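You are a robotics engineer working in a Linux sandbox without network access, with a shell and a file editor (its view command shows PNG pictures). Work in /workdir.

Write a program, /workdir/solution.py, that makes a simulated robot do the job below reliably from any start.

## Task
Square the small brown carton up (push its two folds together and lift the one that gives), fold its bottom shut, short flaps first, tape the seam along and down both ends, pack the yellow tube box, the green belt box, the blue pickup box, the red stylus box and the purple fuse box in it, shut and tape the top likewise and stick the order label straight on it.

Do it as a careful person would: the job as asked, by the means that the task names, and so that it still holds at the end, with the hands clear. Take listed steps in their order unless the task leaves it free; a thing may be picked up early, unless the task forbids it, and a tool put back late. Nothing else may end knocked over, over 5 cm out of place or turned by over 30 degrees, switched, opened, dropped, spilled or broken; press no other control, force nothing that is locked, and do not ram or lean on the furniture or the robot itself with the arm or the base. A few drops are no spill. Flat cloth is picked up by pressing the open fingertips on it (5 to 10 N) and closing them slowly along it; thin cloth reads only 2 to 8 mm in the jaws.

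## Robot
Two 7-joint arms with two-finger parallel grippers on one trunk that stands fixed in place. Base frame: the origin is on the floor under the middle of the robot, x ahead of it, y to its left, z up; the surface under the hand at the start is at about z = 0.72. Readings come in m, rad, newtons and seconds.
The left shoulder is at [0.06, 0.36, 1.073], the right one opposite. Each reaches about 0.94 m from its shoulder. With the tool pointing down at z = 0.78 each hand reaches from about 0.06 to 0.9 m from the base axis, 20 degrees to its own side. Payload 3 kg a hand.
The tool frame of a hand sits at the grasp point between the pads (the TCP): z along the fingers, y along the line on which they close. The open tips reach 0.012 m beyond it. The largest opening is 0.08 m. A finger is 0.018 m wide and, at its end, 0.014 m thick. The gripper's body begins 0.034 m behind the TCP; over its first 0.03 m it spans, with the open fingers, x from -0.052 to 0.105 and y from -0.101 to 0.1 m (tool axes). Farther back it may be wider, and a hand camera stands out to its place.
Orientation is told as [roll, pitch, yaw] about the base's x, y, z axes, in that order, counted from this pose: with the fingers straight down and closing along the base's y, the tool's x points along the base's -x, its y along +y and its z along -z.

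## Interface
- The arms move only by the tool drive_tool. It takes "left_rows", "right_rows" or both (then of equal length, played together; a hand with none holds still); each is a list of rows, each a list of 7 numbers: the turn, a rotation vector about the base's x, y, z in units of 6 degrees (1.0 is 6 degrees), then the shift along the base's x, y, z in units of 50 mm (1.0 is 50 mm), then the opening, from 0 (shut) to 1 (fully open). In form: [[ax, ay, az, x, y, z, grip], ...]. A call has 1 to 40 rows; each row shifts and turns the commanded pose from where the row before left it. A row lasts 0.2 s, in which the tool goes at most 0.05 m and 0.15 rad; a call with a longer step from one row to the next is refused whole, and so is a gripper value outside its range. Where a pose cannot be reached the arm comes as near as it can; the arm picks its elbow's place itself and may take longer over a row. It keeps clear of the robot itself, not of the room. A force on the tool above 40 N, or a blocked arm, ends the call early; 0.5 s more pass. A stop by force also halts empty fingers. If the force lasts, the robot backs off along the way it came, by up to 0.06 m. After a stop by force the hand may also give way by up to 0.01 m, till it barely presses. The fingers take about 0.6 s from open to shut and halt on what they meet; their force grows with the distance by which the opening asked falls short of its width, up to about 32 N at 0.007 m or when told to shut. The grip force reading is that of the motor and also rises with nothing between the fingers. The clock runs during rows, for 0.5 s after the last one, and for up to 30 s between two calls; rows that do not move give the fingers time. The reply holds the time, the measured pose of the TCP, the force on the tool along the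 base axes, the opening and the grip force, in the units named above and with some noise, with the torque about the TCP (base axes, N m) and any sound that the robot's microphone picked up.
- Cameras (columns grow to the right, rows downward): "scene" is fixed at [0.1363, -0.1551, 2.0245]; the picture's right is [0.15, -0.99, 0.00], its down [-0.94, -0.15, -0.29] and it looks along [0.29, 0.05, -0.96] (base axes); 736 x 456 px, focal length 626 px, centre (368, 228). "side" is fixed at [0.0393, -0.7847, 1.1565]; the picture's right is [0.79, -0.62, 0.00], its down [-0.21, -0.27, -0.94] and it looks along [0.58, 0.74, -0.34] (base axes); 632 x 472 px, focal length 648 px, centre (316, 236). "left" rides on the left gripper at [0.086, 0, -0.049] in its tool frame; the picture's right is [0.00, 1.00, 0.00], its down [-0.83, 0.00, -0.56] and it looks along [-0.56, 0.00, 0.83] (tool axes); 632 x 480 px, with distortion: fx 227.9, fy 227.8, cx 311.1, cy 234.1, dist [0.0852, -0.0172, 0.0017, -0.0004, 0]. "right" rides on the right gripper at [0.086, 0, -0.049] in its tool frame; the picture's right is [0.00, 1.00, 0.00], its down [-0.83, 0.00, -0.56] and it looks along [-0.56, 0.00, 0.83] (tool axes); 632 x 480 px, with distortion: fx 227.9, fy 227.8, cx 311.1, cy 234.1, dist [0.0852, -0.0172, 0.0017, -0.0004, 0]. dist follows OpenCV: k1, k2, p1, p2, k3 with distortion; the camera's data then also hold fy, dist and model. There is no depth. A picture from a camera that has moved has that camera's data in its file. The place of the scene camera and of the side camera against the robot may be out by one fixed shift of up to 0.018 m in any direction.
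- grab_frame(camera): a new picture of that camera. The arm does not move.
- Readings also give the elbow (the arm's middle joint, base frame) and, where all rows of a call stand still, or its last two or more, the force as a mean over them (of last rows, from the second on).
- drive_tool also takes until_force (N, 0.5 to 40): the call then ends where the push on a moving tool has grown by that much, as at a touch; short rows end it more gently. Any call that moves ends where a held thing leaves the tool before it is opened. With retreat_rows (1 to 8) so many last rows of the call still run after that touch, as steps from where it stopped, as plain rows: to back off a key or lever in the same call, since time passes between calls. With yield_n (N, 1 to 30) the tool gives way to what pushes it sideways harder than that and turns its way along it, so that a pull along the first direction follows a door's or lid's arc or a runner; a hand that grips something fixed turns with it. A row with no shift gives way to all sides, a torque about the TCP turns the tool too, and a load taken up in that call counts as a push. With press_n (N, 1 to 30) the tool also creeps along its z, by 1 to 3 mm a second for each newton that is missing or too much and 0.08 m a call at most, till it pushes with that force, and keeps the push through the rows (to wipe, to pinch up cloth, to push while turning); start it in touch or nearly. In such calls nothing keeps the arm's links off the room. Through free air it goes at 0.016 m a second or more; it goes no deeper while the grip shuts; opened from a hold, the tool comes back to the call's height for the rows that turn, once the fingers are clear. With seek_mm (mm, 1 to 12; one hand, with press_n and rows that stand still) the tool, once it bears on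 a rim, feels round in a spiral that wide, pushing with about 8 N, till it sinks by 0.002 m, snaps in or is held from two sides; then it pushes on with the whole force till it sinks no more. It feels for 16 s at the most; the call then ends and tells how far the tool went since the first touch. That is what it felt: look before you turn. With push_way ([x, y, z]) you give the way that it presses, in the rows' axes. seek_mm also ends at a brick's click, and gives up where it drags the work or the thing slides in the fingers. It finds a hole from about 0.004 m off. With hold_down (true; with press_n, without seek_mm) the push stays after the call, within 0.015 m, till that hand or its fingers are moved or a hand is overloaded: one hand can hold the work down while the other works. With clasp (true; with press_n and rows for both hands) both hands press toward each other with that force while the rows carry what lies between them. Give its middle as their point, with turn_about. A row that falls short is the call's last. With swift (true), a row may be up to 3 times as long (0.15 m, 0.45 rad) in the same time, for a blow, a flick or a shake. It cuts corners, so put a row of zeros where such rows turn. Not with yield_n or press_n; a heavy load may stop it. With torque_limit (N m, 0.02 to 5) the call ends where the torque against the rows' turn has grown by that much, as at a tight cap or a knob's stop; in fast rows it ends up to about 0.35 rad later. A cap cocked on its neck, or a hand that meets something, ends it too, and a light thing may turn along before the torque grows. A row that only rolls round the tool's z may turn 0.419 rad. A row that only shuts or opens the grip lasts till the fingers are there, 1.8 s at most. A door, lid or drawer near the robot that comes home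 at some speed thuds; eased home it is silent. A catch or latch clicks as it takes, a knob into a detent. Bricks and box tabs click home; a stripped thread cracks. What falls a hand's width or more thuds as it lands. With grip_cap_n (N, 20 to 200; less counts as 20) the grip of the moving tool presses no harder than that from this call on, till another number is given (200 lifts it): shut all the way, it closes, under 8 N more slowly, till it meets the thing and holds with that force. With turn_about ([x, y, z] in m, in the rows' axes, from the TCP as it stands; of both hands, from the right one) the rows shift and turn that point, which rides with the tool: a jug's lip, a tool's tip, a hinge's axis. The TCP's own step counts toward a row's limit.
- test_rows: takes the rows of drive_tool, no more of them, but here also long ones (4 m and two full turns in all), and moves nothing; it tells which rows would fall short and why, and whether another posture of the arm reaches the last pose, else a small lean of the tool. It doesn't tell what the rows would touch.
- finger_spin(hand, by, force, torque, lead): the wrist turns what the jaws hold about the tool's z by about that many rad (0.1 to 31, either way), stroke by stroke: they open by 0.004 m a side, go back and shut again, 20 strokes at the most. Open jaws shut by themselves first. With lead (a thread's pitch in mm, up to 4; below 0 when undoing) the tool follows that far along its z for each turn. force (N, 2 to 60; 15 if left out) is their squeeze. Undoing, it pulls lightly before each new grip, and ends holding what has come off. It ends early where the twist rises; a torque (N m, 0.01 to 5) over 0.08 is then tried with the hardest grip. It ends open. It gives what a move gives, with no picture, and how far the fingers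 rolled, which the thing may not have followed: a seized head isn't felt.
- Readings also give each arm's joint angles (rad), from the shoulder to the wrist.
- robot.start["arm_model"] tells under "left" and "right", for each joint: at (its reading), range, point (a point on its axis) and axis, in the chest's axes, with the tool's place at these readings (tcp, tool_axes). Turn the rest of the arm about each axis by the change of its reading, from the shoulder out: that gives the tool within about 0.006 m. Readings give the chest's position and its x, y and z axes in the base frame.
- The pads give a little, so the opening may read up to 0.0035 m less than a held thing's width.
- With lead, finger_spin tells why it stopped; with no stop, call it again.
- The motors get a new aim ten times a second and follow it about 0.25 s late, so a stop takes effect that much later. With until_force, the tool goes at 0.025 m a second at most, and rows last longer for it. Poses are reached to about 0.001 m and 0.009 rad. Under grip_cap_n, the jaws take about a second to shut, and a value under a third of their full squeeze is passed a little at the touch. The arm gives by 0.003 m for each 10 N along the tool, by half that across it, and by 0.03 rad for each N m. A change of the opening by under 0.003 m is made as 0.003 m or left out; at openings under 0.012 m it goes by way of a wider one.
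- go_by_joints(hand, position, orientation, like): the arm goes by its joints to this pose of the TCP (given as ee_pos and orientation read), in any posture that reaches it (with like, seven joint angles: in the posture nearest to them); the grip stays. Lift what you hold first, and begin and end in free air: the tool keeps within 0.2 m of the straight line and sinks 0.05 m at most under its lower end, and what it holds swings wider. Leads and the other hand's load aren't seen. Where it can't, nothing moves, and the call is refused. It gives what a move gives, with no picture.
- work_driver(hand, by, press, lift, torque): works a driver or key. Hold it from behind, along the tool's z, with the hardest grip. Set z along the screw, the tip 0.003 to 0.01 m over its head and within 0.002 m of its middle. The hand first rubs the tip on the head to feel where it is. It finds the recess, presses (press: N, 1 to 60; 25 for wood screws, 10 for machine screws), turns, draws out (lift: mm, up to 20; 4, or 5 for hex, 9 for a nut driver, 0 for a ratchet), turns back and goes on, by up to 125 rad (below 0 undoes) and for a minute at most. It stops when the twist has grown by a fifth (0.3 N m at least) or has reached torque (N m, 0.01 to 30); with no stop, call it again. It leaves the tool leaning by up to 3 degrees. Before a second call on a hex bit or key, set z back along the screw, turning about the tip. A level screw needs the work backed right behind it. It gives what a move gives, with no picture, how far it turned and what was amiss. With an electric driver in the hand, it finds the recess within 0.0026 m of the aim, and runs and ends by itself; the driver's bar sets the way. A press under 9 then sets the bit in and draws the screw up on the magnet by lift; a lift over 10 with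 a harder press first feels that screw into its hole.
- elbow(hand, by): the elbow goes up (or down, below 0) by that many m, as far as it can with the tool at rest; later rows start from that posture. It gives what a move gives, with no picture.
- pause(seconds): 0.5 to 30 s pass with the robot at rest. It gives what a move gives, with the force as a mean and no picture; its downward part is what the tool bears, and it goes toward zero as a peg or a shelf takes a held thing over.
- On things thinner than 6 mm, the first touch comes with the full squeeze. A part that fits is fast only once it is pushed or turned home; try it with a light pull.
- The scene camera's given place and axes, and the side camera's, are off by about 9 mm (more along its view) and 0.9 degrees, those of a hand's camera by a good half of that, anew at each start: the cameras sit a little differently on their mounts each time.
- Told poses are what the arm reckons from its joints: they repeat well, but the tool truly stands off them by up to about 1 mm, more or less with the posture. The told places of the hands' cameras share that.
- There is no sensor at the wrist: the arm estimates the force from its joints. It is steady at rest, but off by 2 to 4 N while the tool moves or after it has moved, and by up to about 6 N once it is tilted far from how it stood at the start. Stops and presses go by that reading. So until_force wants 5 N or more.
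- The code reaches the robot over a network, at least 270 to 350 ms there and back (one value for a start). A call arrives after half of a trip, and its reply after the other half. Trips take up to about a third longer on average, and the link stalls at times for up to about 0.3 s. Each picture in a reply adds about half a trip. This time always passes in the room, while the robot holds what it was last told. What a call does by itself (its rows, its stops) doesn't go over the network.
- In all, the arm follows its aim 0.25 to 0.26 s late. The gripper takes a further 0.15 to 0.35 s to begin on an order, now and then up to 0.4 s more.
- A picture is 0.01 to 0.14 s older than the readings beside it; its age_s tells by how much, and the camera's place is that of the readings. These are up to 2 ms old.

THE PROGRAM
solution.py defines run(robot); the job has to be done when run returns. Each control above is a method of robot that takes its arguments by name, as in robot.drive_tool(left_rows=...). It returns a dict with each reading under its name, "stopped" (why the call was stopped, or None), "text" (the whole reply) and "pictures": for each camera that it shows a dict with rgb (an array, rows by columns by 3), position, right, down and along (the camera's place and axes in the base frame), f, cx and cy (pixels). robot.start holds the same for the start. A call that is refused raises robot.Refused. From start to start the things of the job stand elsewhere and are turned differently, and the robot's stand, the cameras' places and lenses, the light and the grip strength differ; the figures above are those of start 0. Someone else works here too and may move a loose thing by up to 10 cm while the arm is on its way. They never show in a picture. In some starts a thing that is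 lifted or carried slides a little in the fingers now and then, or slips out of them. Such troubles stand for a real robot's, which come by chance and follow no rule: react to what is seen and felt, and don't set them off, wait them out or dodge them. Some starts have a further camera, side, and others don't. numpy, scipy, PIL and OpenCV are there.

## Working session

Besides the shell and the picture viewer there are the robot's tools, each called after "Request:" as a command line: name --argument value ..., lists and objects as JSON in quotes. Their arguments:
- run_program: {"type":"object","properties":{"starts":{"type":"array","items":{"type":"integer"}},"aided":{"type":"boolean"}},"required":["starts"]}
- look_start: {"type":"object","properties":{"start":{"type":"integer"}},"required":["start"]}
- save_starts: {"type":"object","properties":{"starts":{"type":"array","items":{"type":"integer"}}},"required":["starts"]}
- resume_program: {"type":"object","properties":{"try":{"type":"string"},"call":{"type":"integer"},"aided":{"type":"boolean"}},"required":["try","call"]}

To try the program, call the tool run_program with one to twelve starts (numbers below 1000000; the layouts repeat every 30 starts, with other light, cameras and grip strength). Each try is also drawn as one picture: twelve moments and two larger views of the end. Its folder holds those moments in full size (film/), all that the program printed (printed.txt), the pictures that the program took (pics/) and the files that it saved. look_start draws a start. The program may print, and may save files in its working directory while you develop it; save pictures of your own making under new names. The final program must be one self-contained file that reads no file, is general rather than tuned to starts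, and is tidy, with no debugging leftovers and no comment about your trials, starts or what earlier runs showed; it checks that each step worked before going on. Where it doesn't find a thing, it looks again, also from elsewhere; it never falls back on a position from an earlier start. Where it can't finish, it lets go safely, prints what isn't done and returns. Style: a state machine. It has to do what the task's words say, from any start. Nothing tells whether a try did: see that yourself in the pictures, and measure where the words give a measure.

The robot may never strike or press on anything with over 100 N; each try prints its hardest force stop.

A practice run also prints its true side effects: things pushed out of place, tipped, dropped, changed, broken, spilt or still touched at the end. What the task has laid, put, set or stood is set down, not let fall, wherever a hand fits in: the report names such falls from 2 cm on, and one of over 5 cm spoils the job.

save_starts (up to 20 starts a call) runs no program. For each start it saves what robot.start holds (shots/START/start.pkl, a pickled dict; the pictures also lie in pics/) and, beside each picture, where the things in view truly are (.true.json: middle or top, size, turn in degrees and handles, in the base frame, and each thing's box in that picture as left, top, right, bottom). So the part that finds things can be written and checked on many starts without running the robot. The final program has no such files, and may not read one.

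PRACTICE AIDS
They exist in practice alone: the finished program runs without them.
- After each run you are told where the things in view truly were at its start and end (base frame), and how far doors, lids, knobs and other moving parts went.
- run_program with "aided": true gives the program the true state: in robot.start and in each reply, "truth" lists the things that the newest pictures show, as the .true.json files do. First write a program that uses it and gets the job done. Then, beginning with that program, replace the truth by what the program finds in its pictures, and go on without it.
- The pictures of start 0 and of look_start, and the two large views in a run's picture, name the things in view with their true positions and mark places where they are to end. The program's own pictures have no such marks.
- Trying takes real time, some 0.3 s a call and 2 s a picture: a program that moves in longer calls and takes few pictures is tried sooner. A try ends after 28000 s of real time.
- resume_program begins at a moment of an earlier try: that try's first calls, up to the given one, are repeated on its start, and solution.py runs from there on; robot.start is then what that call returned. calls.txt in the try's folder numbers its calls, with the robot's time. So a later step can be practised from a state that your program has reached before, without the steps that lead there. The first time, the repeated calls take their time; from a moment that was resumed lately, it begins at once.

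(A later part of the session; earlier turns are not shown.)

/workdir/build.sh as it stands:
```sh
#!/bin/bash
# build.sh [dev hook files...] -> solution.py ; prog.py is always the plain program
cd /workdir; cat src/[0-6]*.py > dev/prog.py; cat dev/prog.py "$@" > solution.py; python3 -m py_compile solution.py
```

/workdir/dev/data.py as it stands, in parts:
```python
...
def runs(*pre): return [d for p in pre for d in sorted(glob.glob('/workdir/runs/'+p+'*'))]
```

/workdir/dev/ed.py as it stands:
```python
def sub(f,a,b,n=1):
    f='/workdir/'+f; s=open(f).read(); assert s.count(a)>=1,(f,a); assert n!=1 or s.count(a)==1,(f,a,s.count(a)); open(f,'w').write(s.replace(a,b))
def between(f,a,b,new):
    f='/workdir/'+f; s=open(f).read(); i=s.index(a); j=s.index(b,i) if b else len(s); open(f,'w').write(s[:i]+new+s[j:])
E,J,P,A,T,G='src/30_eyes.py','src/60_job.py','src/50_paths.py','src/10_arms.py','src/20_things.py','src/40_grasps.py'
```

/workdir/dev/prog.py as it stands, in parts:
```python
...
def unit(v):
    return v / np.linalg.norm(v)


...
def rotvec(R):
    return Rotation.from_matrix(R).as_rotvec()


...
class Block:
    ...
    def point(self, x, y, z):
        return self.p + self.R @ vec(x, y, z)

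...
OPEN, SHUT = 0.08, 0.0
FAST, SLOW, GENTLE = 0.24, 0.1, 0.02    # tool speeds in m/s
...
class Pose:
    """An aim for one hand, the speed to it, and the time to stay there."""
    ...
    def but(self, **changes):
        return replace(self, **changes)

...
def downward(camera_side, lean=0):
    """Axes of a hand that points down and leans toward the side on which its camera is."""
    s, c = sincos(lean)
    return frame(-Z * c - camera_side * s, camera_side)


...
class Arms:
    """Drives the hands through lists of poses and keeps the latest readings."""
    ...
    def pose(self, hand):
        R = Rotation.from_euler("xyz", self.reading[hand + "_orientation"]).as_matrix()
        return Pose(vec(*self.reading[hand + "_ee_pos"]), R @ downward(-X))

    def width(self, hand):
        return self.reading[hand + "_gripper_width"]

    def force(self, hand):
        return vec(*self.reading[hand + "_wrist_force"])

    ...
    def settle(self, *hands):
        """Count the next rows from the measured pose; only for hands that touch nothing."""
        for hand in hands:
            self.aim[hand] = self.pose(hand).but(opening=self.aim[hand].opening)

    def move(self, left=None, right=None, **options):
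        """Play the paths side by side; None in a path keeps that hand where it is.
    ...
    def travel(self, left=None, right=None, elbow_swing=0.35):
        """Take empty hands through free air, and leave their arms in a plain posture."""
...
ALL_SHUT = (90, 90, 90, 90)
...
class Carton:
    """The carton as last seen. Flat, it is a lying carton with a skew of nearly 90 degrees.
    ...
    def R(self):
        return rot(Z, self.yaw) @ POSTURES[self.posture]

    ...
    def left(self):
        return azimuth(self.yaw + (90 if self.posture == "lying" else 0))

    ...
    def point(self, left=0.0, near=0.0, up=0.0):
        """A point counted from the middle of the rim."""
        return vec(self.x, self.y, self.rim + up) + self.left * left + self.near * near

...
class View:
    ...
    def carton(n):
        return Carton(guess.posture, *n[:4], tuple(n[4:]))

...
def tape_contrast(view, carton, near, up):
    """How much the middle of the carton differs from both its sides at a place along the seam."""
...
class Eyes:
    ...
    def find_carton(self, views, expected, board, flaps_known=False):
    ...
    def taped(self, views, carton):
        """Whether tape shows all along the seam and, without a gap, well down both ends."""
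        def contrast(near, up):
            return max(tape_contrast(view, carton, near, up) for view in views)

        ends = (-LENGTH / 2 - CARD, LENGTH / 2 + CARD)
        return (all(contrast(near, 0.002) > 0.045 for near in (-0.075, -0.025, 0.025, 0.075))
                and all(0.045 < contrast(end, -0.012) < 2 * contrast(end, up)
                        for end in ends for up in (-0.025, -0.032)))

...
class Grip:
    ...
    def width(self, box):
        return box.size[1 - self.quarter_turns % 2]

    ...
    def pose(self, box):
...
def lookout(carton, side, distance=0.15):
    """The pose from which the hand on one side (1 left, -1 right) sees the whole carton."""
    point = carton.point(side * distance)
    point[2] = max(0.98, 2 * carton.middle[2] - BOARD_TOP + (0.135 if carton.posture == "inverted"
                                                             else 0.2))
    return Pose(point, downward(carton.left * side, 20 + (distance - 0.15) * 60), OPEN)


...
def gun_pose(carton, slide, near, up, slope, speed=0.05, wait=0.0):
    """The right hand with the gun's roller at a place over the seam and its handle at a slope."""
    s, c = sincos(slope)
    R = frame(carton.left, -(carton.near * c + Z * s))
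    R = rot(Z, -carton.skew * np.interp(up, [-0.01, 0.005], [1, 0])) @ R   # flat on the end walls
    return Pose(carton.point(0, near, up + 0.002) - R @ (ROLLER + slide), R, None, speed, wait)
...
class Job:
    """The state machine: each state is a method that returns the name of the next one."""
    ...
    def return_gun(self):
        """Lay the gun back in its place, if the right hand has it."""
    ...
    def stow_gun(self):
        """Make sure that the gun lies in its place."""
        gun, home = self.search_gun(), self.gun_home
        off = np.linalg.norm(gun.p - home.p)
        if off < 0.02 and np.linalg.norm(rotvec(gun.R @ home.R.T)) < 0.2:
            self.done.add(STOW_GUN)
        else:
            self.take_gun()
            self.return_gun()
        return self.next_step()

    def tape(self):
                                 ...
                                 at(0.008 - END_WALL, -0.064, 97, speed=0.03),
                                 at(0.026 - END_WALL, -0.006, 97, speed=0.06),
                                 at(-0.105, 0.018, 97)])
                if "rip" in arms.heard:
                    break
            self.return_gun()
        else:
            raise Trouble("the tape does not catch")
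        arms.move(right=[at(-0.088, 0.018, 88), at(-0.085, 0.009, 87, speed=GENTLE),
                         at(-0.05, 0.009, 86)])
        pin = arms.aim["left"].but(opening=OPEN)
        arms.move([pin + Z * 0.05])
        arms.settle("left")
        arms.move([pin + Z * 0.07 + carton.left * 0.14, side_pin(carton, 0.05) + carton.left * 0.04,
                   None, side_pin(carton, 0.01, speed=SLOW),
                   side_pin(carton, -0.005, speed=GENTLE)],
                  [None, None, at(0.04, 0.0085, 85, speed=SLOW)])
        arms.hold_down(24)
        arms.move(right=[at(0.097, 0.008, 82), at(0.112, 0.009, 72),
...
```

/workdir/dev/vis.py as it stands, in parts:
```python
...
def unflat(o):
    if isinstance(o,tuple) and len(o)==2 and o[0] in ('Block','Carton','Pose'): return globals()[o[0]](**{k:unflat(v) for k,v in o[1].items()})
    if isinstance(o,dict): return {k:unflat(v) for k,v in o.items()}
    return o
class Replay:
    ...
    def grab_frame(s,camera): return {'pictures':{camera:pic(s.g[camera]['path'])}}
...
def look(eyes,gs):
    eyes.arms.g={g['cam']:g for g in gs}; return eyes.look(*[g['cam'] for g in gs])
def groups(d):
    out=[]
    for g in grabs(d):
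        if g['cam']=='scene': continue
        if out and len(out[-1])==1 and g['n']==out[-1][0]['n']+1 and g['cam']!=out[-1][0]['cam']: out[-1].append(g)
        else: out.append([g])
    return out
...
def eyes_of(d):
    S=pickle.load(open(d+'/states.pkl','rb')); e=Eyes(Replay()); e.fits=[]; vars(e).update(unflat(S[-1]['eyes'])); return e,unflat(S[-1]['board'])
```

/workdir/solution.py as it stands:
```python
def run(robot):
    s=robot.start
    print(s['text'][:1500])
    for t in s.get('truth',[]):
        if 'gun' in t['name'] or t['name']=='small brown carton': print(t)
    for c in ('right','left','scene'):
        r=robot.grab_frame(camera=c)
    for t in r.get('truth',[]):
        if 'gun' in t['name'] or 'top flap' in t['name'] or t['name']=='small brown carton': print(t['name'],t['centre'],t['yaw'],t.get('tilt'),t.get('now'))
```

```bash
cd /workdir; cat > dev/x_gap.py <<'EOF'

DEEP=0.0
def run(robot):
    arms=Arms(robot); carton=Carton("upright",0.510,-0.1185,109.0,skew=-2.9,flaps=ALL_SHUT)
    def at(*p,**h): return gun_pose(carton,np.zeros(3),*p,**h)
    m=arms.pose('right'); a=at(-0.105,0.018,97); print('off',np.round((m.p-a.p)*1000,1),np.round(np.degrees(rotvec(m.R@a.R.T)),1),arms.force('right'),arms.force('left'))
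    off=m.p-a.p; arms.aim['right']=a.but(opening=SHUT)
    def go(*ps,**o):
        arms.move(right=list(ps),**o); print(np.round((arms.pose('right').p-off-arms.aim['right'].p)*1000,1),arms.force('right'),arms.width('right'),arms.heard[:80])
    go(at(-0.088,0.018,88))
    go(at(-0.085,0.009-DEEP,87,speed=GENTLE))
    go(at(-0.05,0.009-DEEP,86))
    go(at(-0.01,0.0088-DEEP,85.5))
    arms.move([arms.aim['left']+Z*0.05]); arms.travel(lookout(carton,1,0.2)) if False else None
    go(at(0.02,0.0085-DEEP,85))
    side=1; way=unit(carton.left*0.6-carton.near)
    arms.settle('left'); arms.move([arms.aim['left']+Z*0.05+carton.left*0.17]); arms.travel(Pose(carton.point(0,0,0.14)+way*0.17,downward(way),OPEN))
    robot.grab_frame(camera='left')
EOF
grep -n "class Carton" -A16 src/20_things.py; cat dev/prog.py dev/x_gap.py > solution.py
```

```text
17:class Carton:
18-    """The carton as last seen. Flat, it is a lying carton with a skew of nearly 90 degrees.
19-
20-    The flaps are those of the end in work, in the order near, far, left, right: 0 is straight
21-    up, 90 shut and -90 spread outward.
22-    """
23-    posture: str
24-    x: float
25-    y: float
26-    yaw: float
27-    skew: float = 0.0
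28-    flaps: tuple = (0.0, 0.0, 0.0, 0.0)
29-
30-    @property
31-    def R(self):
32-        return rot(Z, self.yaw) @ POSTURES[self.posture]
33-
```

Request:
resume_program --try "112_start6009" --call 211 --aided true

```text
start 6009: the program ran to its end; ended at 574 s after 10 calls; force stops 0; side effects: sc gun is still touched; picture: runs/114_start6009/film.png
truly, at the start (base frame, m): small brown carton middle [0.535, -0.082, 0.732], turned -90.0 degrees; yellow tube box middle [0.685, 0.105, 0.747], turned -90.0 degrees; small brown carton inside top [0.498, -0.083, 0.801], turned -90.0 degrees; green belt box middle [0.767, 0.079, 0.736], turned 135.0 degrees; blue pickup box middle [0.504, 0.203, 0.744], turned -12.0 degrees; red stylus box middle [0.691, -0.089, 0.743], turned -75.0 degrees; purple fuse box middle [0.44, 0.105, 0.741], turned -90.0 degrees; order label middle [0.623, -0.408, 0.805], turned -90.0 degrees; small brown carton back bottom flap middle [0.457, -0.217, 0.74], turned to 0.0 degrees (shut 90.0, open 0.0); small brown carton right bottom flap middle [0.461, -0.25, 0.734], turned to -0.0 degrees (shut 90.0, open 0.0); small brown carton back wall middle [0.535, -0.217, 0.74], turned to 178.0 degrees (shut 90.0, open 0.0); small brown carton right wall middle [0.535, -0.25, 0.734], turned to 2.0 degrees (shut 90.0, open 0.0); packing job board middle [0.56, -0.2, 0.725], turned -90.0 degrees; small brown carton back top flap middle [0.613, -0.217, 0.74], turned to 0.0 degrees (shut 90.0, open 0.0); small brown carton right top flap middle [0.609, -0.25, 0.734], turned to -0.0 degrees (shut 90.0, open 0.0); small brown carton front bottom flap middle [0.457, -0.082, 0.732], turned to 0.0 degrees (shut 90.0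, open 0.0)
truly, at the end (base frame, m): small brown carton middle [0.536, -0.184, 0.775], turned -161.0 degrees; yellow tube box middle [0.554, -0.098, 0.754], turned 20.0 degrees; small brown carton inside top [0.513, -0.118, 0.738], turned -161.0 degrees; green belt box middle [0.554, -0.098, 0.782], turned -160.0 degrees; blue pickup box middle [0.456, -0.137, 0.754], turned -71.0 degrees; red stylus box middle [0.504, -0.137, 0.746], turned -71.0 degrees; purple fuse box middle [0.456, -0.136, 0.782], turned -161.0 degrees; order label middle [0.623, -0.408, 0.805], turned -90.0 degrees; red tape gun middle [0.53, -0.111, 0.978], turned 24.0 degrees; small brown carton left top flap middle [0.574, -0.098, 0.814], turned to 89.6 degrees (shut 90.0, open 0.0); small brown carton front top flap middle [0.524, -0.151, 0.818], turned to 89.7 degrees (shut 90.0, open 0.0); small brown carton back top flap middle [0.495, -0.088, 0.818], turned to 89.7 degrees (shut 90.0, open 0.0); small brown carton right top flap middle [0.446, -0.14, 0.814], turned to 89.6 degrees (shut 90.0, open 0.0); small brown carton left wall middle [0.606, -0.085, 0.775], turned to 87.1 degrees (shut 90.0, open 0.0); small brown carton back wall middle [0.484, -0.055, 0.775], turned to 92.9 degrees (shut 90.0, open 0.0); small brown carton right wall middle [0.414, -0.153, 0.775], turned to 87.1 degrees (shut 90.0, open 0.0)
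truly, parts that move: small brown carton back bottom flap turns from 90 (shut) to 0 (open) degrees: 0 at the start, -1.5 to 90.3 on the way, 90 at the end; small brown carton right bottom flap turns from 90 (shut) to 0 (open) degrees: -0 at the start, -0 to 90.6 on the way, 89.7 at the end; small brown carton back wall turns from 90 (shut) to 0 (open) degrees: 178 at the start, 88.8 to 178 on the way, 92.9 at the end; small brown carton right wall turns from 90 (shut) to 0 (open) degrees: 2 at the start, 2 to 91.3 on the way, 87.1 at the end; small brown carton back top flap turns from 90 (shut) to 0 (open) degrees: 0 at the start, -100.4 to 90.3 on the way, 89.7 at the end; small brown carton right top flap turns from 90 (shut) to 0 (open) degrees: -0 at the start, -0 to 90 on the way, 89.6 at the end; small brown carton front bottom flap turns from 90 (shut) to 0 (open) degrees: 0 at the start, 0 to 90.4 on the way, 89.9 at the end; small brown carton left bottom flap turns from 90 (shut) to 0 (open) degrees: 0 at the start, 0 to 90.7 on the way, 89.6 at the end
off [ 2.8 -1.4  1.5] [-0.1 -0.1  0.6] [-0.9  0.6 -9.1] [-0.2 -0.4 16. ]
[-0.1  0.3 -0.6] [-0.4 -1.1 -7.4] 0.0218 
[ 0.9 -0.  -0.6] [ 0.   0.6 -8.5] 0.0218 
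[ 0.6 -0.1 -0.9] [ 0.9 -0.2 -7.6] 0.0218 
[ 0.7  0.2 -0.3] [ 1.2  0.9 -9. ] 0.0218 
[5.2 0.4 0.9] [20.   7.7 -5.3] 0.0218
```

```bash
cd /workdir; sed -i 's/^DEEP=0.0/DEEP=0.002/; /go(at(0.02,0.0085-DEEP,85))/d' dev/x_gap.py; cat dev/prog.py dev/x_gap.py > solution.py
```

```text
(no output)
```

Request:
resume_program --try "112_start6009" --call 211 --aided true

```text
start 6009: the program ran to its end; ended at 570 s after 8 calls; force stops 0; side effects: sc gun is still touched; picture: runs/115_start6009/film.png
truly, at the start (base frame, m): small brown carton middle [0.535, -0.082, 0.732], turned -90.0 degrees; yellow tube box middle [0.685, 0.105, 0.747], turned -90.0 degrees; small brown carton inside top [0.498, -0.083, 0.801], turned -90.0 degrees; green belt box middle [0.767, 0.079, 0.736], turned 135.0 degrees; blue pickup box middle [0.504, 0.203, 0.744], turned -12.0 degrees; red stylus box middle [0.691, -0.089, 0.743], turned -75.0 degrees; purple fuse box middle [0.44, 0.105, 0.741], turned -90.0 degrees; order label middle [0.623, -0.408, 0.805], turned -90.0 degrees; small brown carton back bottom flap middle [0.457, -0.217, 0.74], turned to 0.0 degrees (shut 90.0, open 0.0); small brown carton right bottom flap middle [0.461, -0.25, 0.734], turned to -0.0 degrees (shut 90.0, open 0.0); small brown carton back wall middle [0.535, -0.217, 0.74], turned to 178.0 degrees (shut 90.0, open 0.0); small brown carton right wall middle [0.535, -0.25, 0.734], turned to 2.0 degrees (shut 90.0, open 0.0); packing job board middle [0.56, -0.2, 0.725], turned -90.0 degrees; small brown carton back top flap middle [0.613, -0.217, 0.74], turned to 0.0 degrees (shut 90.0, open 0.0); small brown carton right top flap middle [0.609, -0.25, 0.734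], turned to -0.0 degrees (shut 90.0, open 0.0); small brown carton front bottom flap middle [0.457, -0.082, 0.732], turned to 0.0 degrees (shut 90.0, open 0.0)
truly, at the end (base frame, m): small brown carton middle [0.536, -0.184, 0.775], turned -161.0 degrees; order label middle [0.623, -0.408, 0.805], turned -90.0 degrees; red tape gun middle [0.56, -0.101, 0.977], turned 27.0 degrees; small brown carton left top flap middle [0.574, -0.099, 0.814], turned to 90.0 degrees (shut 90.0, open 0.0); small brown carton front top flap middle [0.524, -0.151, 0.818], turned to 90.4 degrees (shut 90.0, open 0.0); small brown carton back top flap middle [0.495, -0.088, 0.818], turned to 90.3 degrees (shut 90.0, open 0.0); small brown carton left wall middle [0.606, -0.086, 0.775], turned to 87.1 degrees (shut 90.0, open 0.0); small brown carton right top flap middle [0.446, -0.14, 0.814], turned to 90.0 degrees (shut 90.0, open 0.0); small brown carton back wall middle [0.484, -0.055, 0.775], turned to 92.9 degrees (shut 90.0, open 0.0); small brown carton right wall middle [0.414, -0.153, 0.775], turned to 87.1 degrees (shut 90.0, open 0.0); small brown carton front bottom flap middle [0.524, -0.151, 0.732], turned to 90.0 degrees (shut 90.0, open 0.0); packing job board middle [0.56, -0.2, 0.725], turned -90.0 degrees; carton leaflet middle [0.833, -0.2, 0.853], turned -90.0 degrees; label feeder middle [0.661, -0.408, 0.767], turned -90.0 degrees
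truly, parts that move: small brown carton back bottom flap turns from 90 (shut) to 0 (open) degrees: 0 at the start, 0 to 0 on the way, 0 at the end; small brown carton right bottom flap turns from 90 (shut) to 0 (open) degrees: -0 at the start, -0 to -0 on the way, -0 at the end; small brown carton back wall turns from 90 (shut) to 0 (open) degrees: 178 at the start, 92.9 to 178 on the way, 92.9 at the end; small brown carton right wall turns from 90 (shut) to 0 (open) degrees: 2 at the start, 2 to 87.1 on the way, 87.1 at the end; small brown carton back top flap turns from 90 (shut) to 0 (open) degrees: 0 at the start, 0 to 90.3 on the way, 90.3 at the end; small brown carton right top flap turns from 90 (shut) to 0 (open) degrees: -0 at the start, -0 to 90 on the way, 90 at the end; small brown carton front bottom flap turns from 90 (shut) to 0 (open) degrees: 0 at the start, 0 to 90 on the way, 90 at the end; small brown carton front top flap turns from 90 (shut) to 0 (open) degrees: 90.2 at the start, 90.2 to 90.4 on the way, 90.4 at the end
off [ 2.8 -1.4  1.5] [-0.1 -0.1  0.6] [-0.9  0.6 -9.1] [-0.2 -0.4 16. ]
[-0.1  0.3 -0.6] [-0.4 -1.1 -7.4] 0.0218 
[ 0.5 -0.   0.4] [ 0.6  0.6 -7.5] 0.0218 
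[0.5 0.2 0.4] [ 0.4  1.1 -5. ] 0.0218 heard: rip
[-0.   0.3  1. ] [ 1.   0.6 -0.1] 0.0218 heard: rip
```

```bash
cd /workdir; python3 - <<'EOF'
import cv2,numpy as np,glob
fs=[sorted(glob.glob(f'runs/{r}_start6009/pics/*left.png'))[-1] for r in (114,115)]; print(fs)
o=np.hstack([cv2.resize(np.clip(cv2.imread(f)[110:400,160:470]*1.5,0,255).astype(np.uint8),None,fx=1.8,fy=1.8,interpolation=cv2.INTER_CUBIC) for f in fs])
cv2.imwrite('v/a.png',o)
EOF
```

```text
['runs/114_start6009/pics/261_left.png', 'runs/115_start6009/pics/260_left.png']
```

View /workdir/v/a.png

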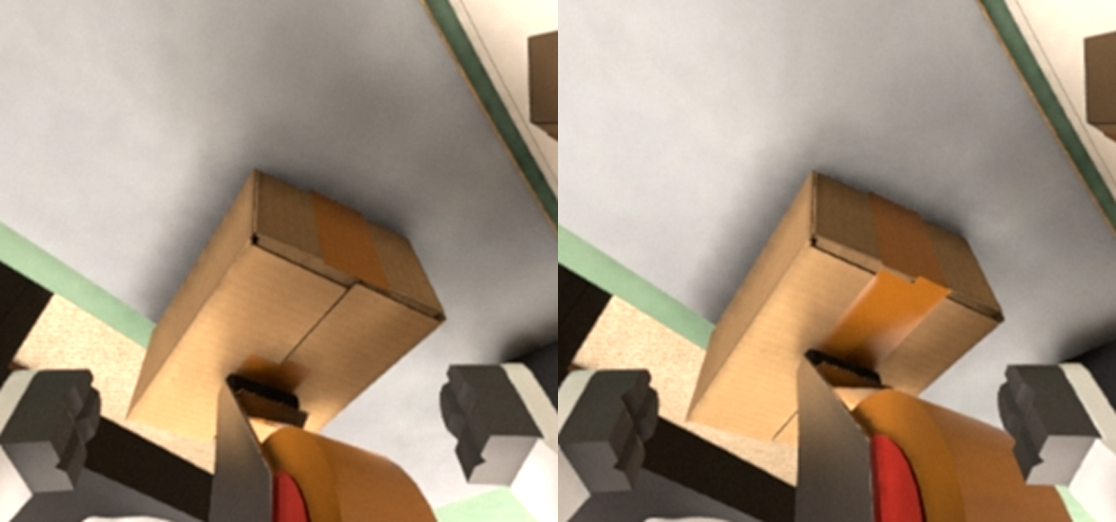

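```bash
cd /workdir; sed -n 70,120p dev/h_log.py; grep -n "slide" dev/h_cmp.py | head; grep -n "^\[.*\] tape" -A52 runs/110_start7043/log.txt | head -56 | cut -c1-190
```

```text
            m,a=self.pose(h),self.aim[h]; out.append(h[0]+'e'+str(np.round((m.p-a.p)*1000,1).tolist())+str(np.round(np.degrees(rotvec(m.R@a.R.T)),1).tolist()))
    if j.gun_slide is not None and right:
        m=self.pose('right'); c=j.carton; d=m.p+m.R@(ROLLER+j.gun_slide)-c.point(); g=_TRUTH.get('red tape gun')
        out.append('roller l%.1f n%.1f u%.1f'%(d@c.left*1000,d@c.near*1000,d[2]*1000))
        F=vec(*self.reading['right_wrist_force']); out.append('Fn%.1f Fz%.1f Tz%.2f'%(F@c.near,F[2],vec(*self.reading['right_ft_torque'])@m.R[:,2])); G=self.reading['right_grasp_force']
        if g and g['seen']==self.robot.n: out.append('gun'+str(np.round((vec(*g['centre'])-m.p)@m.R*1000).astype(int).tolist()))
    log('  #%d ~'%self.robot.n,' '.join(out).replace(', ',','),'G%.0f'%self.reading['right_grasp_force'])
    return r
def _stepwise(self,left=None,right=None,**o):
    if self.robot.state not in STEPWISE or o: return _move(self,left,right,**o)
    for a,b in itertools.zip_longest(left or [],right or []):
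        if a or b: _move(self,a and [a],b and [b])
Arms.move=_stepwise; STEPWISE=()
STOP_AT=(None,None); MAX_TROUBLES=0; _TROUBLES=[]; RESUME=None
def run(robot):
    spy=Spy(robot); j=spy.job=Job(spy); first='survey'
    if RESUME:
        S=_pk.loads(_b64.b64decode(RESUME)); first=S['state']; spy.n=S['n']; j.arms.aim=_unflat(S['aim']); vars(j.eyes).update(_unflat(S['eyes']))
        for k,v in S['truth'].items(): _TRUTH.setdefault(k,v)
        for k in _KEEP: setattr(j,k,_unflat(S[k]))
        j.strips=Counter(j.strips)
        for n in S.get('packed',[]): j.boxes.pop(n,None)
    try: j.run(first)
    except SystemExit: pass
    log('END t=%.0f grip %s'%(spy.t,spy.grip))
55:_watch('find_gun_slide',lambda s,g:None if g is None else _r(g,1000))
106:[13] tape t=205 inverted 0.435 -0.010 y120.2 s2 [90 90 90 90]
107-  #66 t210 drive r[0.4273,-0.3977,0.9502]F[-1,1,1]w0.08  C[0.469,-0.076,0.841]y31t90 bbf90 bw93 fbf90 ftf2 lbf90 ltf0 lw87 rbf90
108-  #66 ~ re[-1.1,0.8,0.2][0.2,0.5,-0.0] G0
109-  #67 t215 go_by r[0.4282,-0.3985,0.9493]F[-1,-1,0]w0.08  C[0.469,-0.076,0.841]y31t90 bbf90 bw93 fbf90 ftf2 lbf90 ltf0 lw87 rbf90
110-  see find_gun [0.96, 0.96] 0s ([488.3, -418.8, 774.0], [0.0, -0.0, -0.1])
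111-  #69 t217 drive r[0.4968,-0.419,0.8262]F[-2,-2,1]w0.0438  C[0.469,-0.076,0.841]y31t90 bbf90 bw93 fbf90 lbf90 ltf0 lw87 rbf90
112-  #69 ~ re[0.5,-0.2,0.2][0.1,-0.0,-0.1] G0
113-  #70 t221 drive r[0.4963,-0.4187,0.7699]F[0,1,0]w0.0438  C[0.469,-0.076,0.841]y31t90 bbf90 bw93 fbf90 lbf90 ltf0 lw87
114-  #70 ~ re[0.0,0.1,0.9][0.1,-0.0,-0.1] G0
115-  #71 t224 drive r[0.4882,-0.4188,0.7697]F[1,0,3]w0.0229  C[0.469,-0.076,0.841]y31t90 bbf90 bw93 fbf90 lbf90 ltf0 lw87
116-  #71 ~ re[0.9,-0.0,0.7][-0.2,-0.1,0.0] G25
117-  #72 t231 drive r[0.5818,-0.192,1.1074]F[2,0,0]w0.022  C[0.469,-0.076,0.841]y31t90 bbf90 bw93 fbf90 lbf90 ltf0 lw87 rbf90
118-  #72 ~ re[1.2,-0.5,0.9][0.0,0.2,-0.2] roller l-220.6 n-0.3 u53.0 Fn-1.8 Fz-0.5 Tz0.06 gun[27,-17,10] G24
119-  #73 t233 elbow r[0.5813,-0.1914,1.1073]F[0,-2,-4]w0.022  C[0.469,-0.076,0.841]y31t90 bbf90 bw93 fbf90 lbf90 ltf0 lw87 rbf90
120-  #74 t235 drive r[0.605,0.0765,1.0921]F[-1,-1,-1]w0.022  C[0.469,-0.075,0.841]y31t90 bbf90 bw93 fbf90 lbf90 ltf0 lw87 rbf90
121-  #74 ~ re[0.7,-0.4,1.1][0.0,0.1,-0.2] roller l-0.3 n-135.3 u43.1 Fn1.1 Fz-1.3 Tz0.01 gun[27,-17,10] G24
122-  see find_gun_sli [1.0] 0s [1.5, -0.0, 1.2]
123-  #76 t237 drive l[0.3794,-0.0521,0.8993]F[0,0,14]w0.0  C[0.469,-0.076,0.841]y31t90 bbf90 bw93 fbf90 lbf90 ltf0 lw87 rbf90
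124-  #76 ~ le[0.5,-1.8,5.9][-0.5,0.1,-0.2] G24
125-  #77 t242 drive r[0.5797,0.0607,1.0711]F[-2,0,-1]w0.022  heard: rip C[0.469,-0.076,0.841]y31t90 bbf90 bw93 fbf90 lbf90 ltf0 lw87 rbf90
126-  #77 ~ re[0.5,-0.2,0.5][-0.2,0.1,-0.3] roller l-0.6 n-104.8 u20.7 Fn1.4 Fz-1.4 Tz-0.06 gun[29,-17,11] G24
127-  #78 t245 drive r[0.5047,0.0167,1.0707]F[0,0,0]w0.022  heard: rip C[0.469,-0.076,0.841]y31t90 bbf90 bw93 fbf90 lbf90 ltf0 lw87 rbf90
128-  #78 ~ re[1.4,-0.1,1.7][-0.4,0.4,0.0] roller l-1.3 n-49.6 u12.8 Fn-0.1 Fz0.1 Tz0.07 gun[29,-18,11] G24
129-  #79 t246 drive l[0.3787,-0.0501,0.9431]F[1,-1,0]w0.08  C[0.469,-0.076,0.841]y31t90 bbf90 bw93 fbf90 lbf90 ltf0 lw87 rbf90
130-  #79 ~ le[-0.2,0.2,-0.3][-0.0,0.1,-0.3] G24
131-  #80 t253 drive l[0.4092,0.0359,0.9011]F[2,0,11]w0.0798 r[0.4238,-0.0308,1.0711]F[1,-1,5]w0.022  heard: rip C[0.469,-0.076,0.841]y31t90 bbf90 bw93 fbf90 lbf90 lw87 rbf90 rw87
132-  #80 ~ le[0.7,0.1,4.6][-0.3,-0.2,0.1] re[0.9,-0.8,2.2][0.0,0.5,0.0] roller l-0.2 n41.0 u12.9 Fn-0.5 Fz5.0 Tz0.00 gun[30,-18,11] G24
133-  #81 t254 drive l[0.4095,0.0356,0.9008]F[1,0,24]w0.0798  C[0.469,-0.076,0.841]y31t90 bbf90 bw93 fbf90 lbf90 lw87 rbf90 rw87
134-  #81 ~ le[1.0,-0.2,4.3][-0.7,-0.4,0.1] G24
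135-  #82 t259 drive r[0.2203,-0.1453,1.0]F[0,-1,-1]w0.022  heard: rip C[0.469,-0.076,0.841]y31t90 bbf90 bw93 fbf90 lbf90 lw87 rbf90 rw87
136-  #82 ~ re[0.0,-0.4,0.8][0.0,0.4,0.0] roller l0.1 n122.8 u-0.8 Fn0.5 Fz-0.9 Tz0.19 gun[30,-18,10] G24
137-  #83 test: right hand would fall short: row 2, 3 (row 2: joint 4, 7 at its end (1 is at the shoulder); short by 0.009 m and 0.052 rad; another posture of the arm
138-  #84 test: right hand would fall short: row 2 (row 2: joint 4, 7 at its end (1 is at the shoulder); short by 0.009 m and 0.052 rad; another posture of the arm re
139-  #86 t264 drive r[0.2733,-0.1142,0.9981]F[-1,0,-3]w0.0246  heard: rip C[0.47,-0.076,0.841]y31t90 bbf90 bw93 fbf90 lbf90 lw87 rbf90 rw87
140-  #86 ~ re[0.3,0.0,1.3][0.1,0.1,0.2] roller l0.4 n121.8 u-46.7 Fn1.2 Fz-3.4 Tz0.06 gun[32,-12,11] G24
141-  #87 t267 drive r[0.3064,-0.0979,1.1624]F[1,-2,-1]w0.0246  heard: snap C[0.47,-0.076,0.841]y31t90 bbf90 bw93 fbf90 lbf90 lw87 rbf90 rw87
142-  #87 ~ re[0.4,0.1,1.0][0.0,0.0,-0.1] roller l0.0 n159.6 u103.0 Fn0.7 Fz-0.8 Tz-0.00 gun[31,-12,11] G24
143-  #88 t270 drive l[0.3943,0.0621,0.9559]F[1,0,-1]w0.08 r[0.5805,-0.1919,1.1085]F[2,0,0]w0.022  C[0.469,-0.074,0.841]y31t90 bbf90 bw93 fbf90 lbf90 lw87 rbf90 rw87
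144-  #88 ~ le[0.9,0.4,-5.6][0.0,0.2,0.2] re[-0.1,-0.4,2.0][0.1,0.1,-0.0] roller l-218.9 n0.4 u52.5 Fn-1.3 Fz0.0 Tz-0.05 gun[30,-18,9] G24
145-  #89 t274 drive l[0.3352,0.1641,1.0825]F[0,0,-1]w0.08  C[0.469,-0.074,0.841]y31t90 bbf90 bw93 fbf90 lbf90 lw87 rbf90 rw87
146-  #89 ~ le[0.7,1.2,-5.5][0.1,-0.2,0.1] G24
147-  #90 t277 go_by l[0.3346,0.1633,1.0879]F[2,0,-1]w0.08  C[0.469,-0.074,0.841]y31t90 bbf90 bw93 fbf90 lbf90 lw87 rbf90 rw87
148-  #91 t281 drive r[0.5099,-0.4179,1.0026]F[0,0,-2]w0.022  C[0.469,-0.074,0.841]y31t90 bbf90 bw93 fbf90 lbf90 rbf90 rw87
149-  #91 ~ re[0.1,0.9,2.6][0.1,-0.5,0.2] roller l-293.4 n238.2 u9.4 Fn-0.2 Fz-2.2 Tz-0.12 gun[31,-18,9] G24
150-  #93 t289 drive r[0.4907,-0.4175,0.9697]F[-2,-2,0]w0.0441  C[0.469,-0.074,0.841]y31t90 bbf90 bw93 fbf90 lbf90 rbf90 rw87
151-  #93 ~ re[0.9,1.3,-0.3][0.2,0.1,-0.0] roller l-263.0 n287.0 u77.5 Fn2.2 Fz-0.4 Tz-0.12 gun[30,-35,208] G0
152-  #94 t291 drive r[0.4513,-0.3786,1.0548]F[-1,-1,-1]w0.0441  C[0.469,-0.074,0.841]y31t90 bbf90 bw93 fbf90 lbf90 rbf90 rw87
153-  #94 ~ re[1.5,0.2,-0.2][-0.2,-0.3,-0.0] G0
154-  #95 t293 go_by r[0.4497,-0.3787,1.0546]F[-2,-3,-2]w0.0441  C[0.469,-0.074,0.841]y31t90 bbf90 bw93 fbf90 lbf90 rbf90 rw87
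155-[14] inspect_tape t=293 inverted 0.435 -0.010 y120.2 s2 [90 90 90 90]
156-  #96 t296 drive l[0.5062,0.1214,1.0251]F[2,0,0]w0.08 r[0.3623,-0.1412,1.0246]F[-2,0,0]w0.08  C[0.469,-0.074,0.841]y31t90 bbf90 bw93 fbf90 lbf90 ltf0 lw87 rbf90 rw87
157-  #96 ~ le[-1.3,0.0,0.6][0.3,0.1,0.2] re[-0.4,0.2,0.1][-0.2,0.1,-0.2] G0
158-  see find_carton [0.78] 1s ('inverted', 'inverted', [0.7, 0.0], [0.2, 1.6], [90, 90, 90, 90], [90, 90, 90, 90])
--
401:[34] tape t=622 upright 0.396 -0.018 y125.2 s-3 [90 90 90 90]
402-  #244 t627 drive r[0.428,-0.3994,0.9488]F[-1,-1,2]w0.0798  C[0.439,-0.073,0.775]y-145t90 bbf90 btf90 bw93 fbf90 ftf90 rbf90 rtf90 rw87
```

```bash
cd /workdir; python3 - <<'EOF'
import glob,re,numpy as np
rows=[]
for d in sorted(glob.glob('/workdir/runs/1[01][0-9]_*')):
    try: L=open(d+'/log.txt').read().split('\n')
    except Exception: continue
    for i,l in enumerate(L):
        if 'see find_gun_sli' in l and 'None' not in l:
            s=eval(l[l.rindex('['):]); R=[]
            for m in L[i+1:i+16]:
                if 'see ' in m or m.startswith('['): break
                q=re.search(r'roller l(\S+) n(\S+) u(\S+) Fn(\S+) Fz(\S+) Tz(\S+)(?: gun(\S+))? G(\d+)',m)
                if q: R.append([float(x) for x in q.groups()[:6]]+[float(q.group(8))])
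            if len(R)>=3 and abs(R[0][1]+105)<4 and abs(R[1][1]+50)<4:
                rows.append((s[0],s[2],R[0][2],R[1][2],R[1][4]-R[0][4],R[2][2],R[2][4]-R[0][4],R[1][6],int(d[-4:])))
A=np.array(rows); print(len(A)); np.set_printoptions(precision=2,suppress=True,linewidth=150)
print('cols: slide_x slide_z u_free u_top push u_mid push_mid grip'); print('mean',A.mean(0)[:8]); print('std ',A.std(0)[:8]); print(np.corrcoef(A[:,:8].T))
print(np.percentile(A[:,4],[0,2,5,10,25,50,75,90,100])); print(np.percentile(A[:,6],[0,2,5,10,25,50,75,90,100]))
print(A[np.argsort(A[:,4])][:14])
EOF
```

```text
80
cols: slide_x slide_z u_free u_top push u_mid push_mid grip
mean [ 0.49 -0.13 19.96 13.69  8.92 13.71 12.31 32.27]
std  [0.85 1.11 0.59 1.11 2.95 1.07 3.   6.97]
[[ 1.    0.2  -0.15 -0.66 -0.39 -0.72 -0.44 -0.09]
 [ 0.2   1.    0.15 -0.23 -0.28 -0.21 -0.21 -0.06]
 [-0.15  0.15  1.    0.2  -0.07  0.21 -0.17 -0.26]
 [-0.66 -0.23  0.2   1.    0.72  0.98  0.7  -0.48]
 [-0.39 -0.28 -0.07  0.72  1.    0.7   0.75 -0.33]
 [-0.72 -0.21  0.21  0.98  0.7   1.    0.69 -0.44]
 [-0.44 -0.21 -0.17  0.7   0.75  0.69  1.   -0.28]
 [-0.09 -0.06 -0.26 -0.48 -0.33 -0.44 -0.28  1.  ]]
[ 1.5   2.03  3.25  5.18  7.05  9.05 10.8  12.91 15.1 ]
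[ 6.1   6.52  7.    8.48 10.47 12.35 14.27 15.73 22.1 ]
[[   1.5    1.2   20.7   12.8    1.5   12.9    6.4   24.  7043. ]
 [   0.1    0.3   20.9   11.2    1.8   12.1    9.2   39.  4025. ]
 [   1.5    3.2   20.9   12.4    2.2   12.4    8.1   38.  7039. ]
 [   1.2    0.8   19.8   12.2    2.4   12.4    7.    42.  7021. ]
 [   1.2   -1.4   20.    12.5    3.3   12.6    6.1   33.  7087. ]
 [   1.1   -0.1   19.6   12.2    4.6   12.2    9.3   40.  7103. ]
 [   1.6   -0.3   20.4   14.1    4.9   14.1   13.8   21.  5020. ]
 [  -0.2   -0.4   20.6   13.3    5.    13.4    9.    34.  4028. ]
 [   0.3    0.5   20.1   13.2    5.2   13.1    8.3   34.  7049. ]
 [   1.3   -0.    20.1   12.6    5.6   12.5    6.6   40.  4027. ]
 [   1.4    0.9   19.    12.3    6.2   12.3   13.3   38.  7039. ]
 [   1.4    0.1   19.1   12.6    6.5   12.8    9.6   28.  4048. ]
 [   0.9    1.6   20.3   13.5    6.5   13.6   10.7   21.  7100. ]
 [  -0.5    0.1   20.8   13.4    6.7   13.5    7.2   26.  7056. ]]
```

```bash
cd /workdir; export OMP_NUM_THREADS=1; cat > dev/v_probe.py <<'EOF'
exec(open('/workdir/dev/vis.py').read())
from multiprocessing import Pool
N=(-0.094,-0.091,-0.088,-0.075,-0.05,-0.025,0.0,0.025,0.05,0.075,0.088,0.091,0.094)
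def one(d):
    out=[]
    try: G=groups(d); e,board=eyes_of(d)
    except Exception: return out
    for gs in G:
        if gs[0]['state']!='inspect_tape' or len(gs)<2: continue
        V=look(e,gs); c=e.find_carton(V,unflat(gs[0]["carton"]),board)
        if not c: continue
        c.flaps=(90,)*4
        out.append((d[-13:]+gs[0]['path'][-13:-9],e.taped(V,c),[max(tape_contrast(v,c,n,0.002) for v in V) for n in N]))
    return out
if __name__=='__main__':
    with Pool(8) as p: R=sum(p.map(one,runs(*sys.argv[1:])),[])
    np.set_printoptions(precision=3,suppress=True,linewidth=170)
    A=np.array([r[2] for r in R if r[1]]); print(len(R),len(A)); print(N); print(np.percentile(A,[0,1,5,50],axis=0))
    for r in sorted(R,key=lambda r:min(r[2]))[:10]: print(r[0],r[1],np.array(r[2]))
EOF
nproc; time python3 dev/v_probe.py 09 10 110 111 2>&1 | tail -22
```

```text
1
142 138
(-0.094, -0.091, -0.088, -0.075, -0.05, -0.025, 0.0, 0.025, 0.05, 0.075, 0.088, 0.091, 0.094)
[[0.121 0.38  0.365 0.37  0.377 0.378 0.361 0.341 0.293 0.241 0.221 0.213 0.242]
 [0.268 0.386 0.367 0.373 0.389 0.389 0.378 0.359 0.312 0.253 0.231 0.228 0.253]
 [0.423 0.402 0.374 0.381 0.401 0.407 0.39  0.369 0.325 0.285 0.26  0.254 0.278]
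 [0.507 0.466 0.448 0.442 0.439 0.439 0.429 0.403 0.371 0.36  0.356 0.357 0.361]]
093_start2020/288 False [0.136 0.021 0.013 0.008 0.148 0.469 0.439 0.431 0.372 0.348 0.366 0.376 0.382]
103_start4025/117 False [0.039 0.009 0.01  0.05  0.452 0.444 0.436 0.399 0.38  0.388 0.394 0.398 0.41 ]
090_start2013/126 False [0.077 0.02  0.019 0.02  0.468 0.466 0.438 0.419 0.383 0.348 0.351 0.345 0.346]
103_start4029/294 True [0.121 0.499 0.469 0.463 0.462 0.458 0.445 0.412 0.385 0.382 0.374 0.364 0.378]
103_start4029/142 True [0.181 0.482 0.461 0.456 0.464 0.472 0.447 0.422 0.395 0.396 0.391 0.389 0.397]
094_start2033/265 True [0.537 0.486 0.461 0.442 0.418 0.411 0.388 0.357 0.313 0.252 0.221 0.213 0.259]
111_start7083/287 True [0.507 0.461 0.434 0.427 0.414 0.383 0.384 0.368 0.311 0.256 0.236 0.225 0.279]
111_start7103/268 True [0.523 0.478 0.438 0.411 0.377 0.378 0.361 0.341 0.293 0.241 0.228 0.268 0.31 ]
110_start7043/316 True [0.537 0.471 0.423 0.429 0.426 0.41  0.375 0.368 0.315 0.271 0.245 0.235 0.269]
103_start4027/100 True [0.533 0.456 0.439 0.425 0.409 0.401 0.386 0.366 0.326 0.286 0.252 0.246 0.242]
real	0m58.010s
user	1m52.686s
sys	0m1.115s
```

```bash
cd /workdir; python3 - <<'EOF'
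exec(open('dev/ed.py').read())
sub(E,'''        return (all(contrast(near, 0.002) > 0.045 for near in (-0.075, -0.025, 0.025, 0.075))
''','''        return (all(contrast(near, 0.002) > 0.09 for near in np.linspace(-0.091, 0.091, 10))
''')
sub(J,'''        arms.move(right=[at(-0.088, 0.018, 88), at(-0.085, 0.009, 87, speed=GENTLE),
                         at(-0.05, 0.009, 86)])
''','''        arms.move(right=[at(-0.088, 0.018, 88)])
        unloaded = arms.force("right")[2]
        for _ in range(3):      # go deeper till the roller bears on the flaps
            arms.move(right=[at(-0.085, 0.0085, 87, speed=GENTLE)])
            if arms.force("right")[2] > unloaded + 3:
                break
            self.gun_slide = self.gun_slide - X * 0.0012
        arms.move(right=[at(-0.05, 0.0085, 86)])
''')
EOF
cat > dev/x_gap.py <<'EOF'

def run(robot):
    import inspect,textwrap
    j=Job(robot); arms=j.arms; carton=j.carton=Carton("upright",0.510,-0.1185,109.0,skew=-2.9,flaps=ALL_SHUT); self=j
    j.gun_slide=np.zeros(3)
    def at(*p,**h): return gun_pose(carton,j.gun_slide,*p,**h)
    arms.aim['right']=at(-0.105,0.018,97).but(opening=SHUT)
    m0=arms.move
    def mv(*a,**k):
        r=m0(*a,**k); print(arms.force('right'),arms.width('right'),j.gun_slide,arms.heard); return r
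    arms.move=mv
    src=open('solution.py').read(); a=src.index('        arms.move(right=[at(-0.088, 0.018, 88)])'); b=src.index('        self.return_gun()\n        return "inspect_tape"')
    exec(textwrap.dedent(src[a:b]),dict(globals(),**locals()))
    way=unit(carton.left*0.6-carton.near); arms.travel(Pose(carton.point(0,0,0.14)+way*0.17,downward(way),OPEN)); robot.grab_frame(camera='left')
EOF
./build.sh dev/x_gap.py
```

```text
(no output)
```

Request:
resume_program --try "112_start6009" --call 211 --aided true

```text
start 6009: the program ran to its end; ended at 596 s after 16 calls; force stops 0; side effects: sc gun is still touched; picture: runs/116_start6009/film.png
truly, at the start (base frame, m): small brown carton middle [0.535, -0.082, 0.732], turned -90.0 degrees; yellow tube box middle [0.685, 0.105, 0.747], turned -90.0 degrees; small brown carton inside top [0.498, -0.083, 0.801], turned -90.0 degrees; green belt box middle [0.767, 0.079, 0.736], turned 135.0 degrees; blue pickup box middle [0.504, 0.203, 0.744], turned -12.0 degrees; red stylus box middle [0.691, -0.089, 0.743], turned -75.0 degrees; purple fuse box middle [0.44, 0.105, 0.741], turned -90.0 degrees; order label middle [0.623, -0.408, 0.805], turned -90.0 degrees; small brown carton back bottom flap middle [0.457, -0.217, 0.74], turned to 0.0 degrees (shut 90.0, open 0.0); small brown carton right bottom flap middle [0.461, -0.25, 0.734], turned to -0.0 degrees (shut 90.0, open 0.0); small brown carton back wall middle [0.535, -0.217, 0.74], turned to 178.0 degrees (shut 90.0, open 0.0); small brown carton right wall middle [0.535, -0.25, 0.734], turned to 2.0 degrees (shut 90.0, open 0.0); packing job board middle [0.56, -0.2, 0.725], turned -90.0 degrees; small brown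 carton back top flap middle [0.613, -0.217, 0.74], turned to 0.0 degrees (shut 90.0, open 0.0); small brown carton right top flap middle [0.609, -0.25, 0.734], turned to -0.0 degrees (shut 90.0, open 0.0); small brown carton front bottom flap middle [0.457, -0.082, 0.732], turned to 0.0 degrees (shut 90.0, open 0.0)
truly, at the end (base frame, m): small brown carton middle [0.536, -0.184, 0.775], turned -161.0 degrees; order label middle [0.623, -0.408, 0.805], turned -90.0 degrees; red tape gun middle [0.63, -0.311, 1.016], turned -149.0 degrees; small brown carton left top flap middle [0.574, -0.098, 0.814], turned to 90.0 degrees (shut 90.0, open 0.0); small brown carton left wall middle [0.606, -0.085, 0.775], turned to 87.1 degrees (shut 90.0, open 0.0); small brown carton back top flap middle [0.495, -0.088, 0.818], turned to 90.3 degrees (shut 90.0, open 0.0); small brown carton front top flap middle [0.524, -0.151, 0.818], turned to 90.3 degrees (shut 90.0, open 0.0); small brown carton back wall middle [0.484, -0.055, 0.775], turned to 92.9 degrees (shut 90.0, open 0.0); small brown carton right top flap middle [0.446, -0.14, 0.814], turned to 90.0 degrees (shut 90.0, open 0.0); label feeder middle [0.661, -0.408, 0.767], turned -90.0 degrees; small brown carton front bottom flap middle [0.524, -0.151, 0.732], turned to 90.0 degrees (shut 90.0, open 0.0); packing job board middle [0.56, -0.2, 0.725], turned -90.0 degrees; small brown carton right wall middle [0.414, -0.153, 0.775], turned to 87.1 degrees (shut 90.0, open 0.0); carton leaflet middle [0.833, -0.2, 0.853], turned -90.0 degrees
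truly, parts that move: small brown carton back bottom flap turns from 90 (shut) to 0 (open) degrees: 0 at the start, 0 to 0 on the way, 0 at the end; small brown carton right bottom flap turns from 90 (shut) to 0 (open) degrees: -0 at the start, -0 to -0 on the way, -0 at the end; small brown carton back wall turns from 90 (shut) to 0 (open) degrees: 178 at the start, 92.9 to 178 on the way, 92.9 at the end; small brown carton right wall turns from 90 (shut) to 0 (open) degrees: 2 at the start, 2 to 87.1 on the way, 87.1 at the end; small brown carton back top flap turns from 90 (shut) to 0 (open) degrees: 0 at the start, 0 to 90.3 on the way, 90.3 at the end; small brown carton right top flap turns from 90 (shut) to 0 (open) degrees: -0 at the start, -0 to 90 on the way, 90 at the end; small brown carton front bottom flap turns from 90 (shut) to 0 (open) degrees: 0 at the start, 0 to 90 on the way, 90 at the end; small brown carton front top flap turns from 90 (shut) to 0 (open) degrees: 90.2 at the start, 90.2 to 90.4 on the way, 90.3 at the end
[-0.4 -1.1 -7.4] 0.0218 [0. 0. 0.] 
[ 0.1  0.7 -8.5] 0.0218 [0. 0. 0.] 
[ 0.4  0.3 -6.5] 0.0218 [-0.0012  0.      0.    ] 
[ 0.8  0.3 -1.5] 0.0218 [-0.0024  0.      0.    ] heard: rip
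[ 1.6  1.  -1.8] 0.0218 [-0.0024  0.      0.    ] heard: rip
[ 1.4  0.7 -1.3] 0.0218 [-0.0024  0.      0.    ] 
[1.4 0.2 5.6] 0.0218 [-0.0024  0.      0.    ] heard: rip
[1.2 0.  5.2] 0.0218 [-0.0024  0.      0.    ] 
[ 0.5 -0.5 -7.6] 0.0218 [-0.0024  0.      0.    ] heard: rip
[-0.2 -0.4 -9.2] 0.0247 [-0.0024  0.      0.    ] heard: rip, snap, rip
[ 0.1 -0.5 -8.3] 0.0242 [-0.0024  0.      0.    ] heard: snap
[-0.4  0.2 -8.3] 0.0231 [-0.0024  0.      0.    ] 
[ 0.  -0.1 -8.1] 0.0231 [-0.0024  0.      0.    ] 
[-0.2  1.  -8.4] 0.0231 [-0.0024  0.      0.    ]
```

```bash
cd /workdir; python3 - <<'EOF'
import cv2,numpy as np,glob
f=sorted(glob.glob('runs/116_start6009/pics/*left.png'))[-1]
cv2.imwrite('v/a.png',cv2.resize(np.clip(cv2.imread(f)[110:400,160:470]*1.5,0,255).astype(np.uint8),None,fx=1.8,fy=1.8,interpolation=cv2.INTER_CUBIC))
EOF
```

```text
(no output)
```

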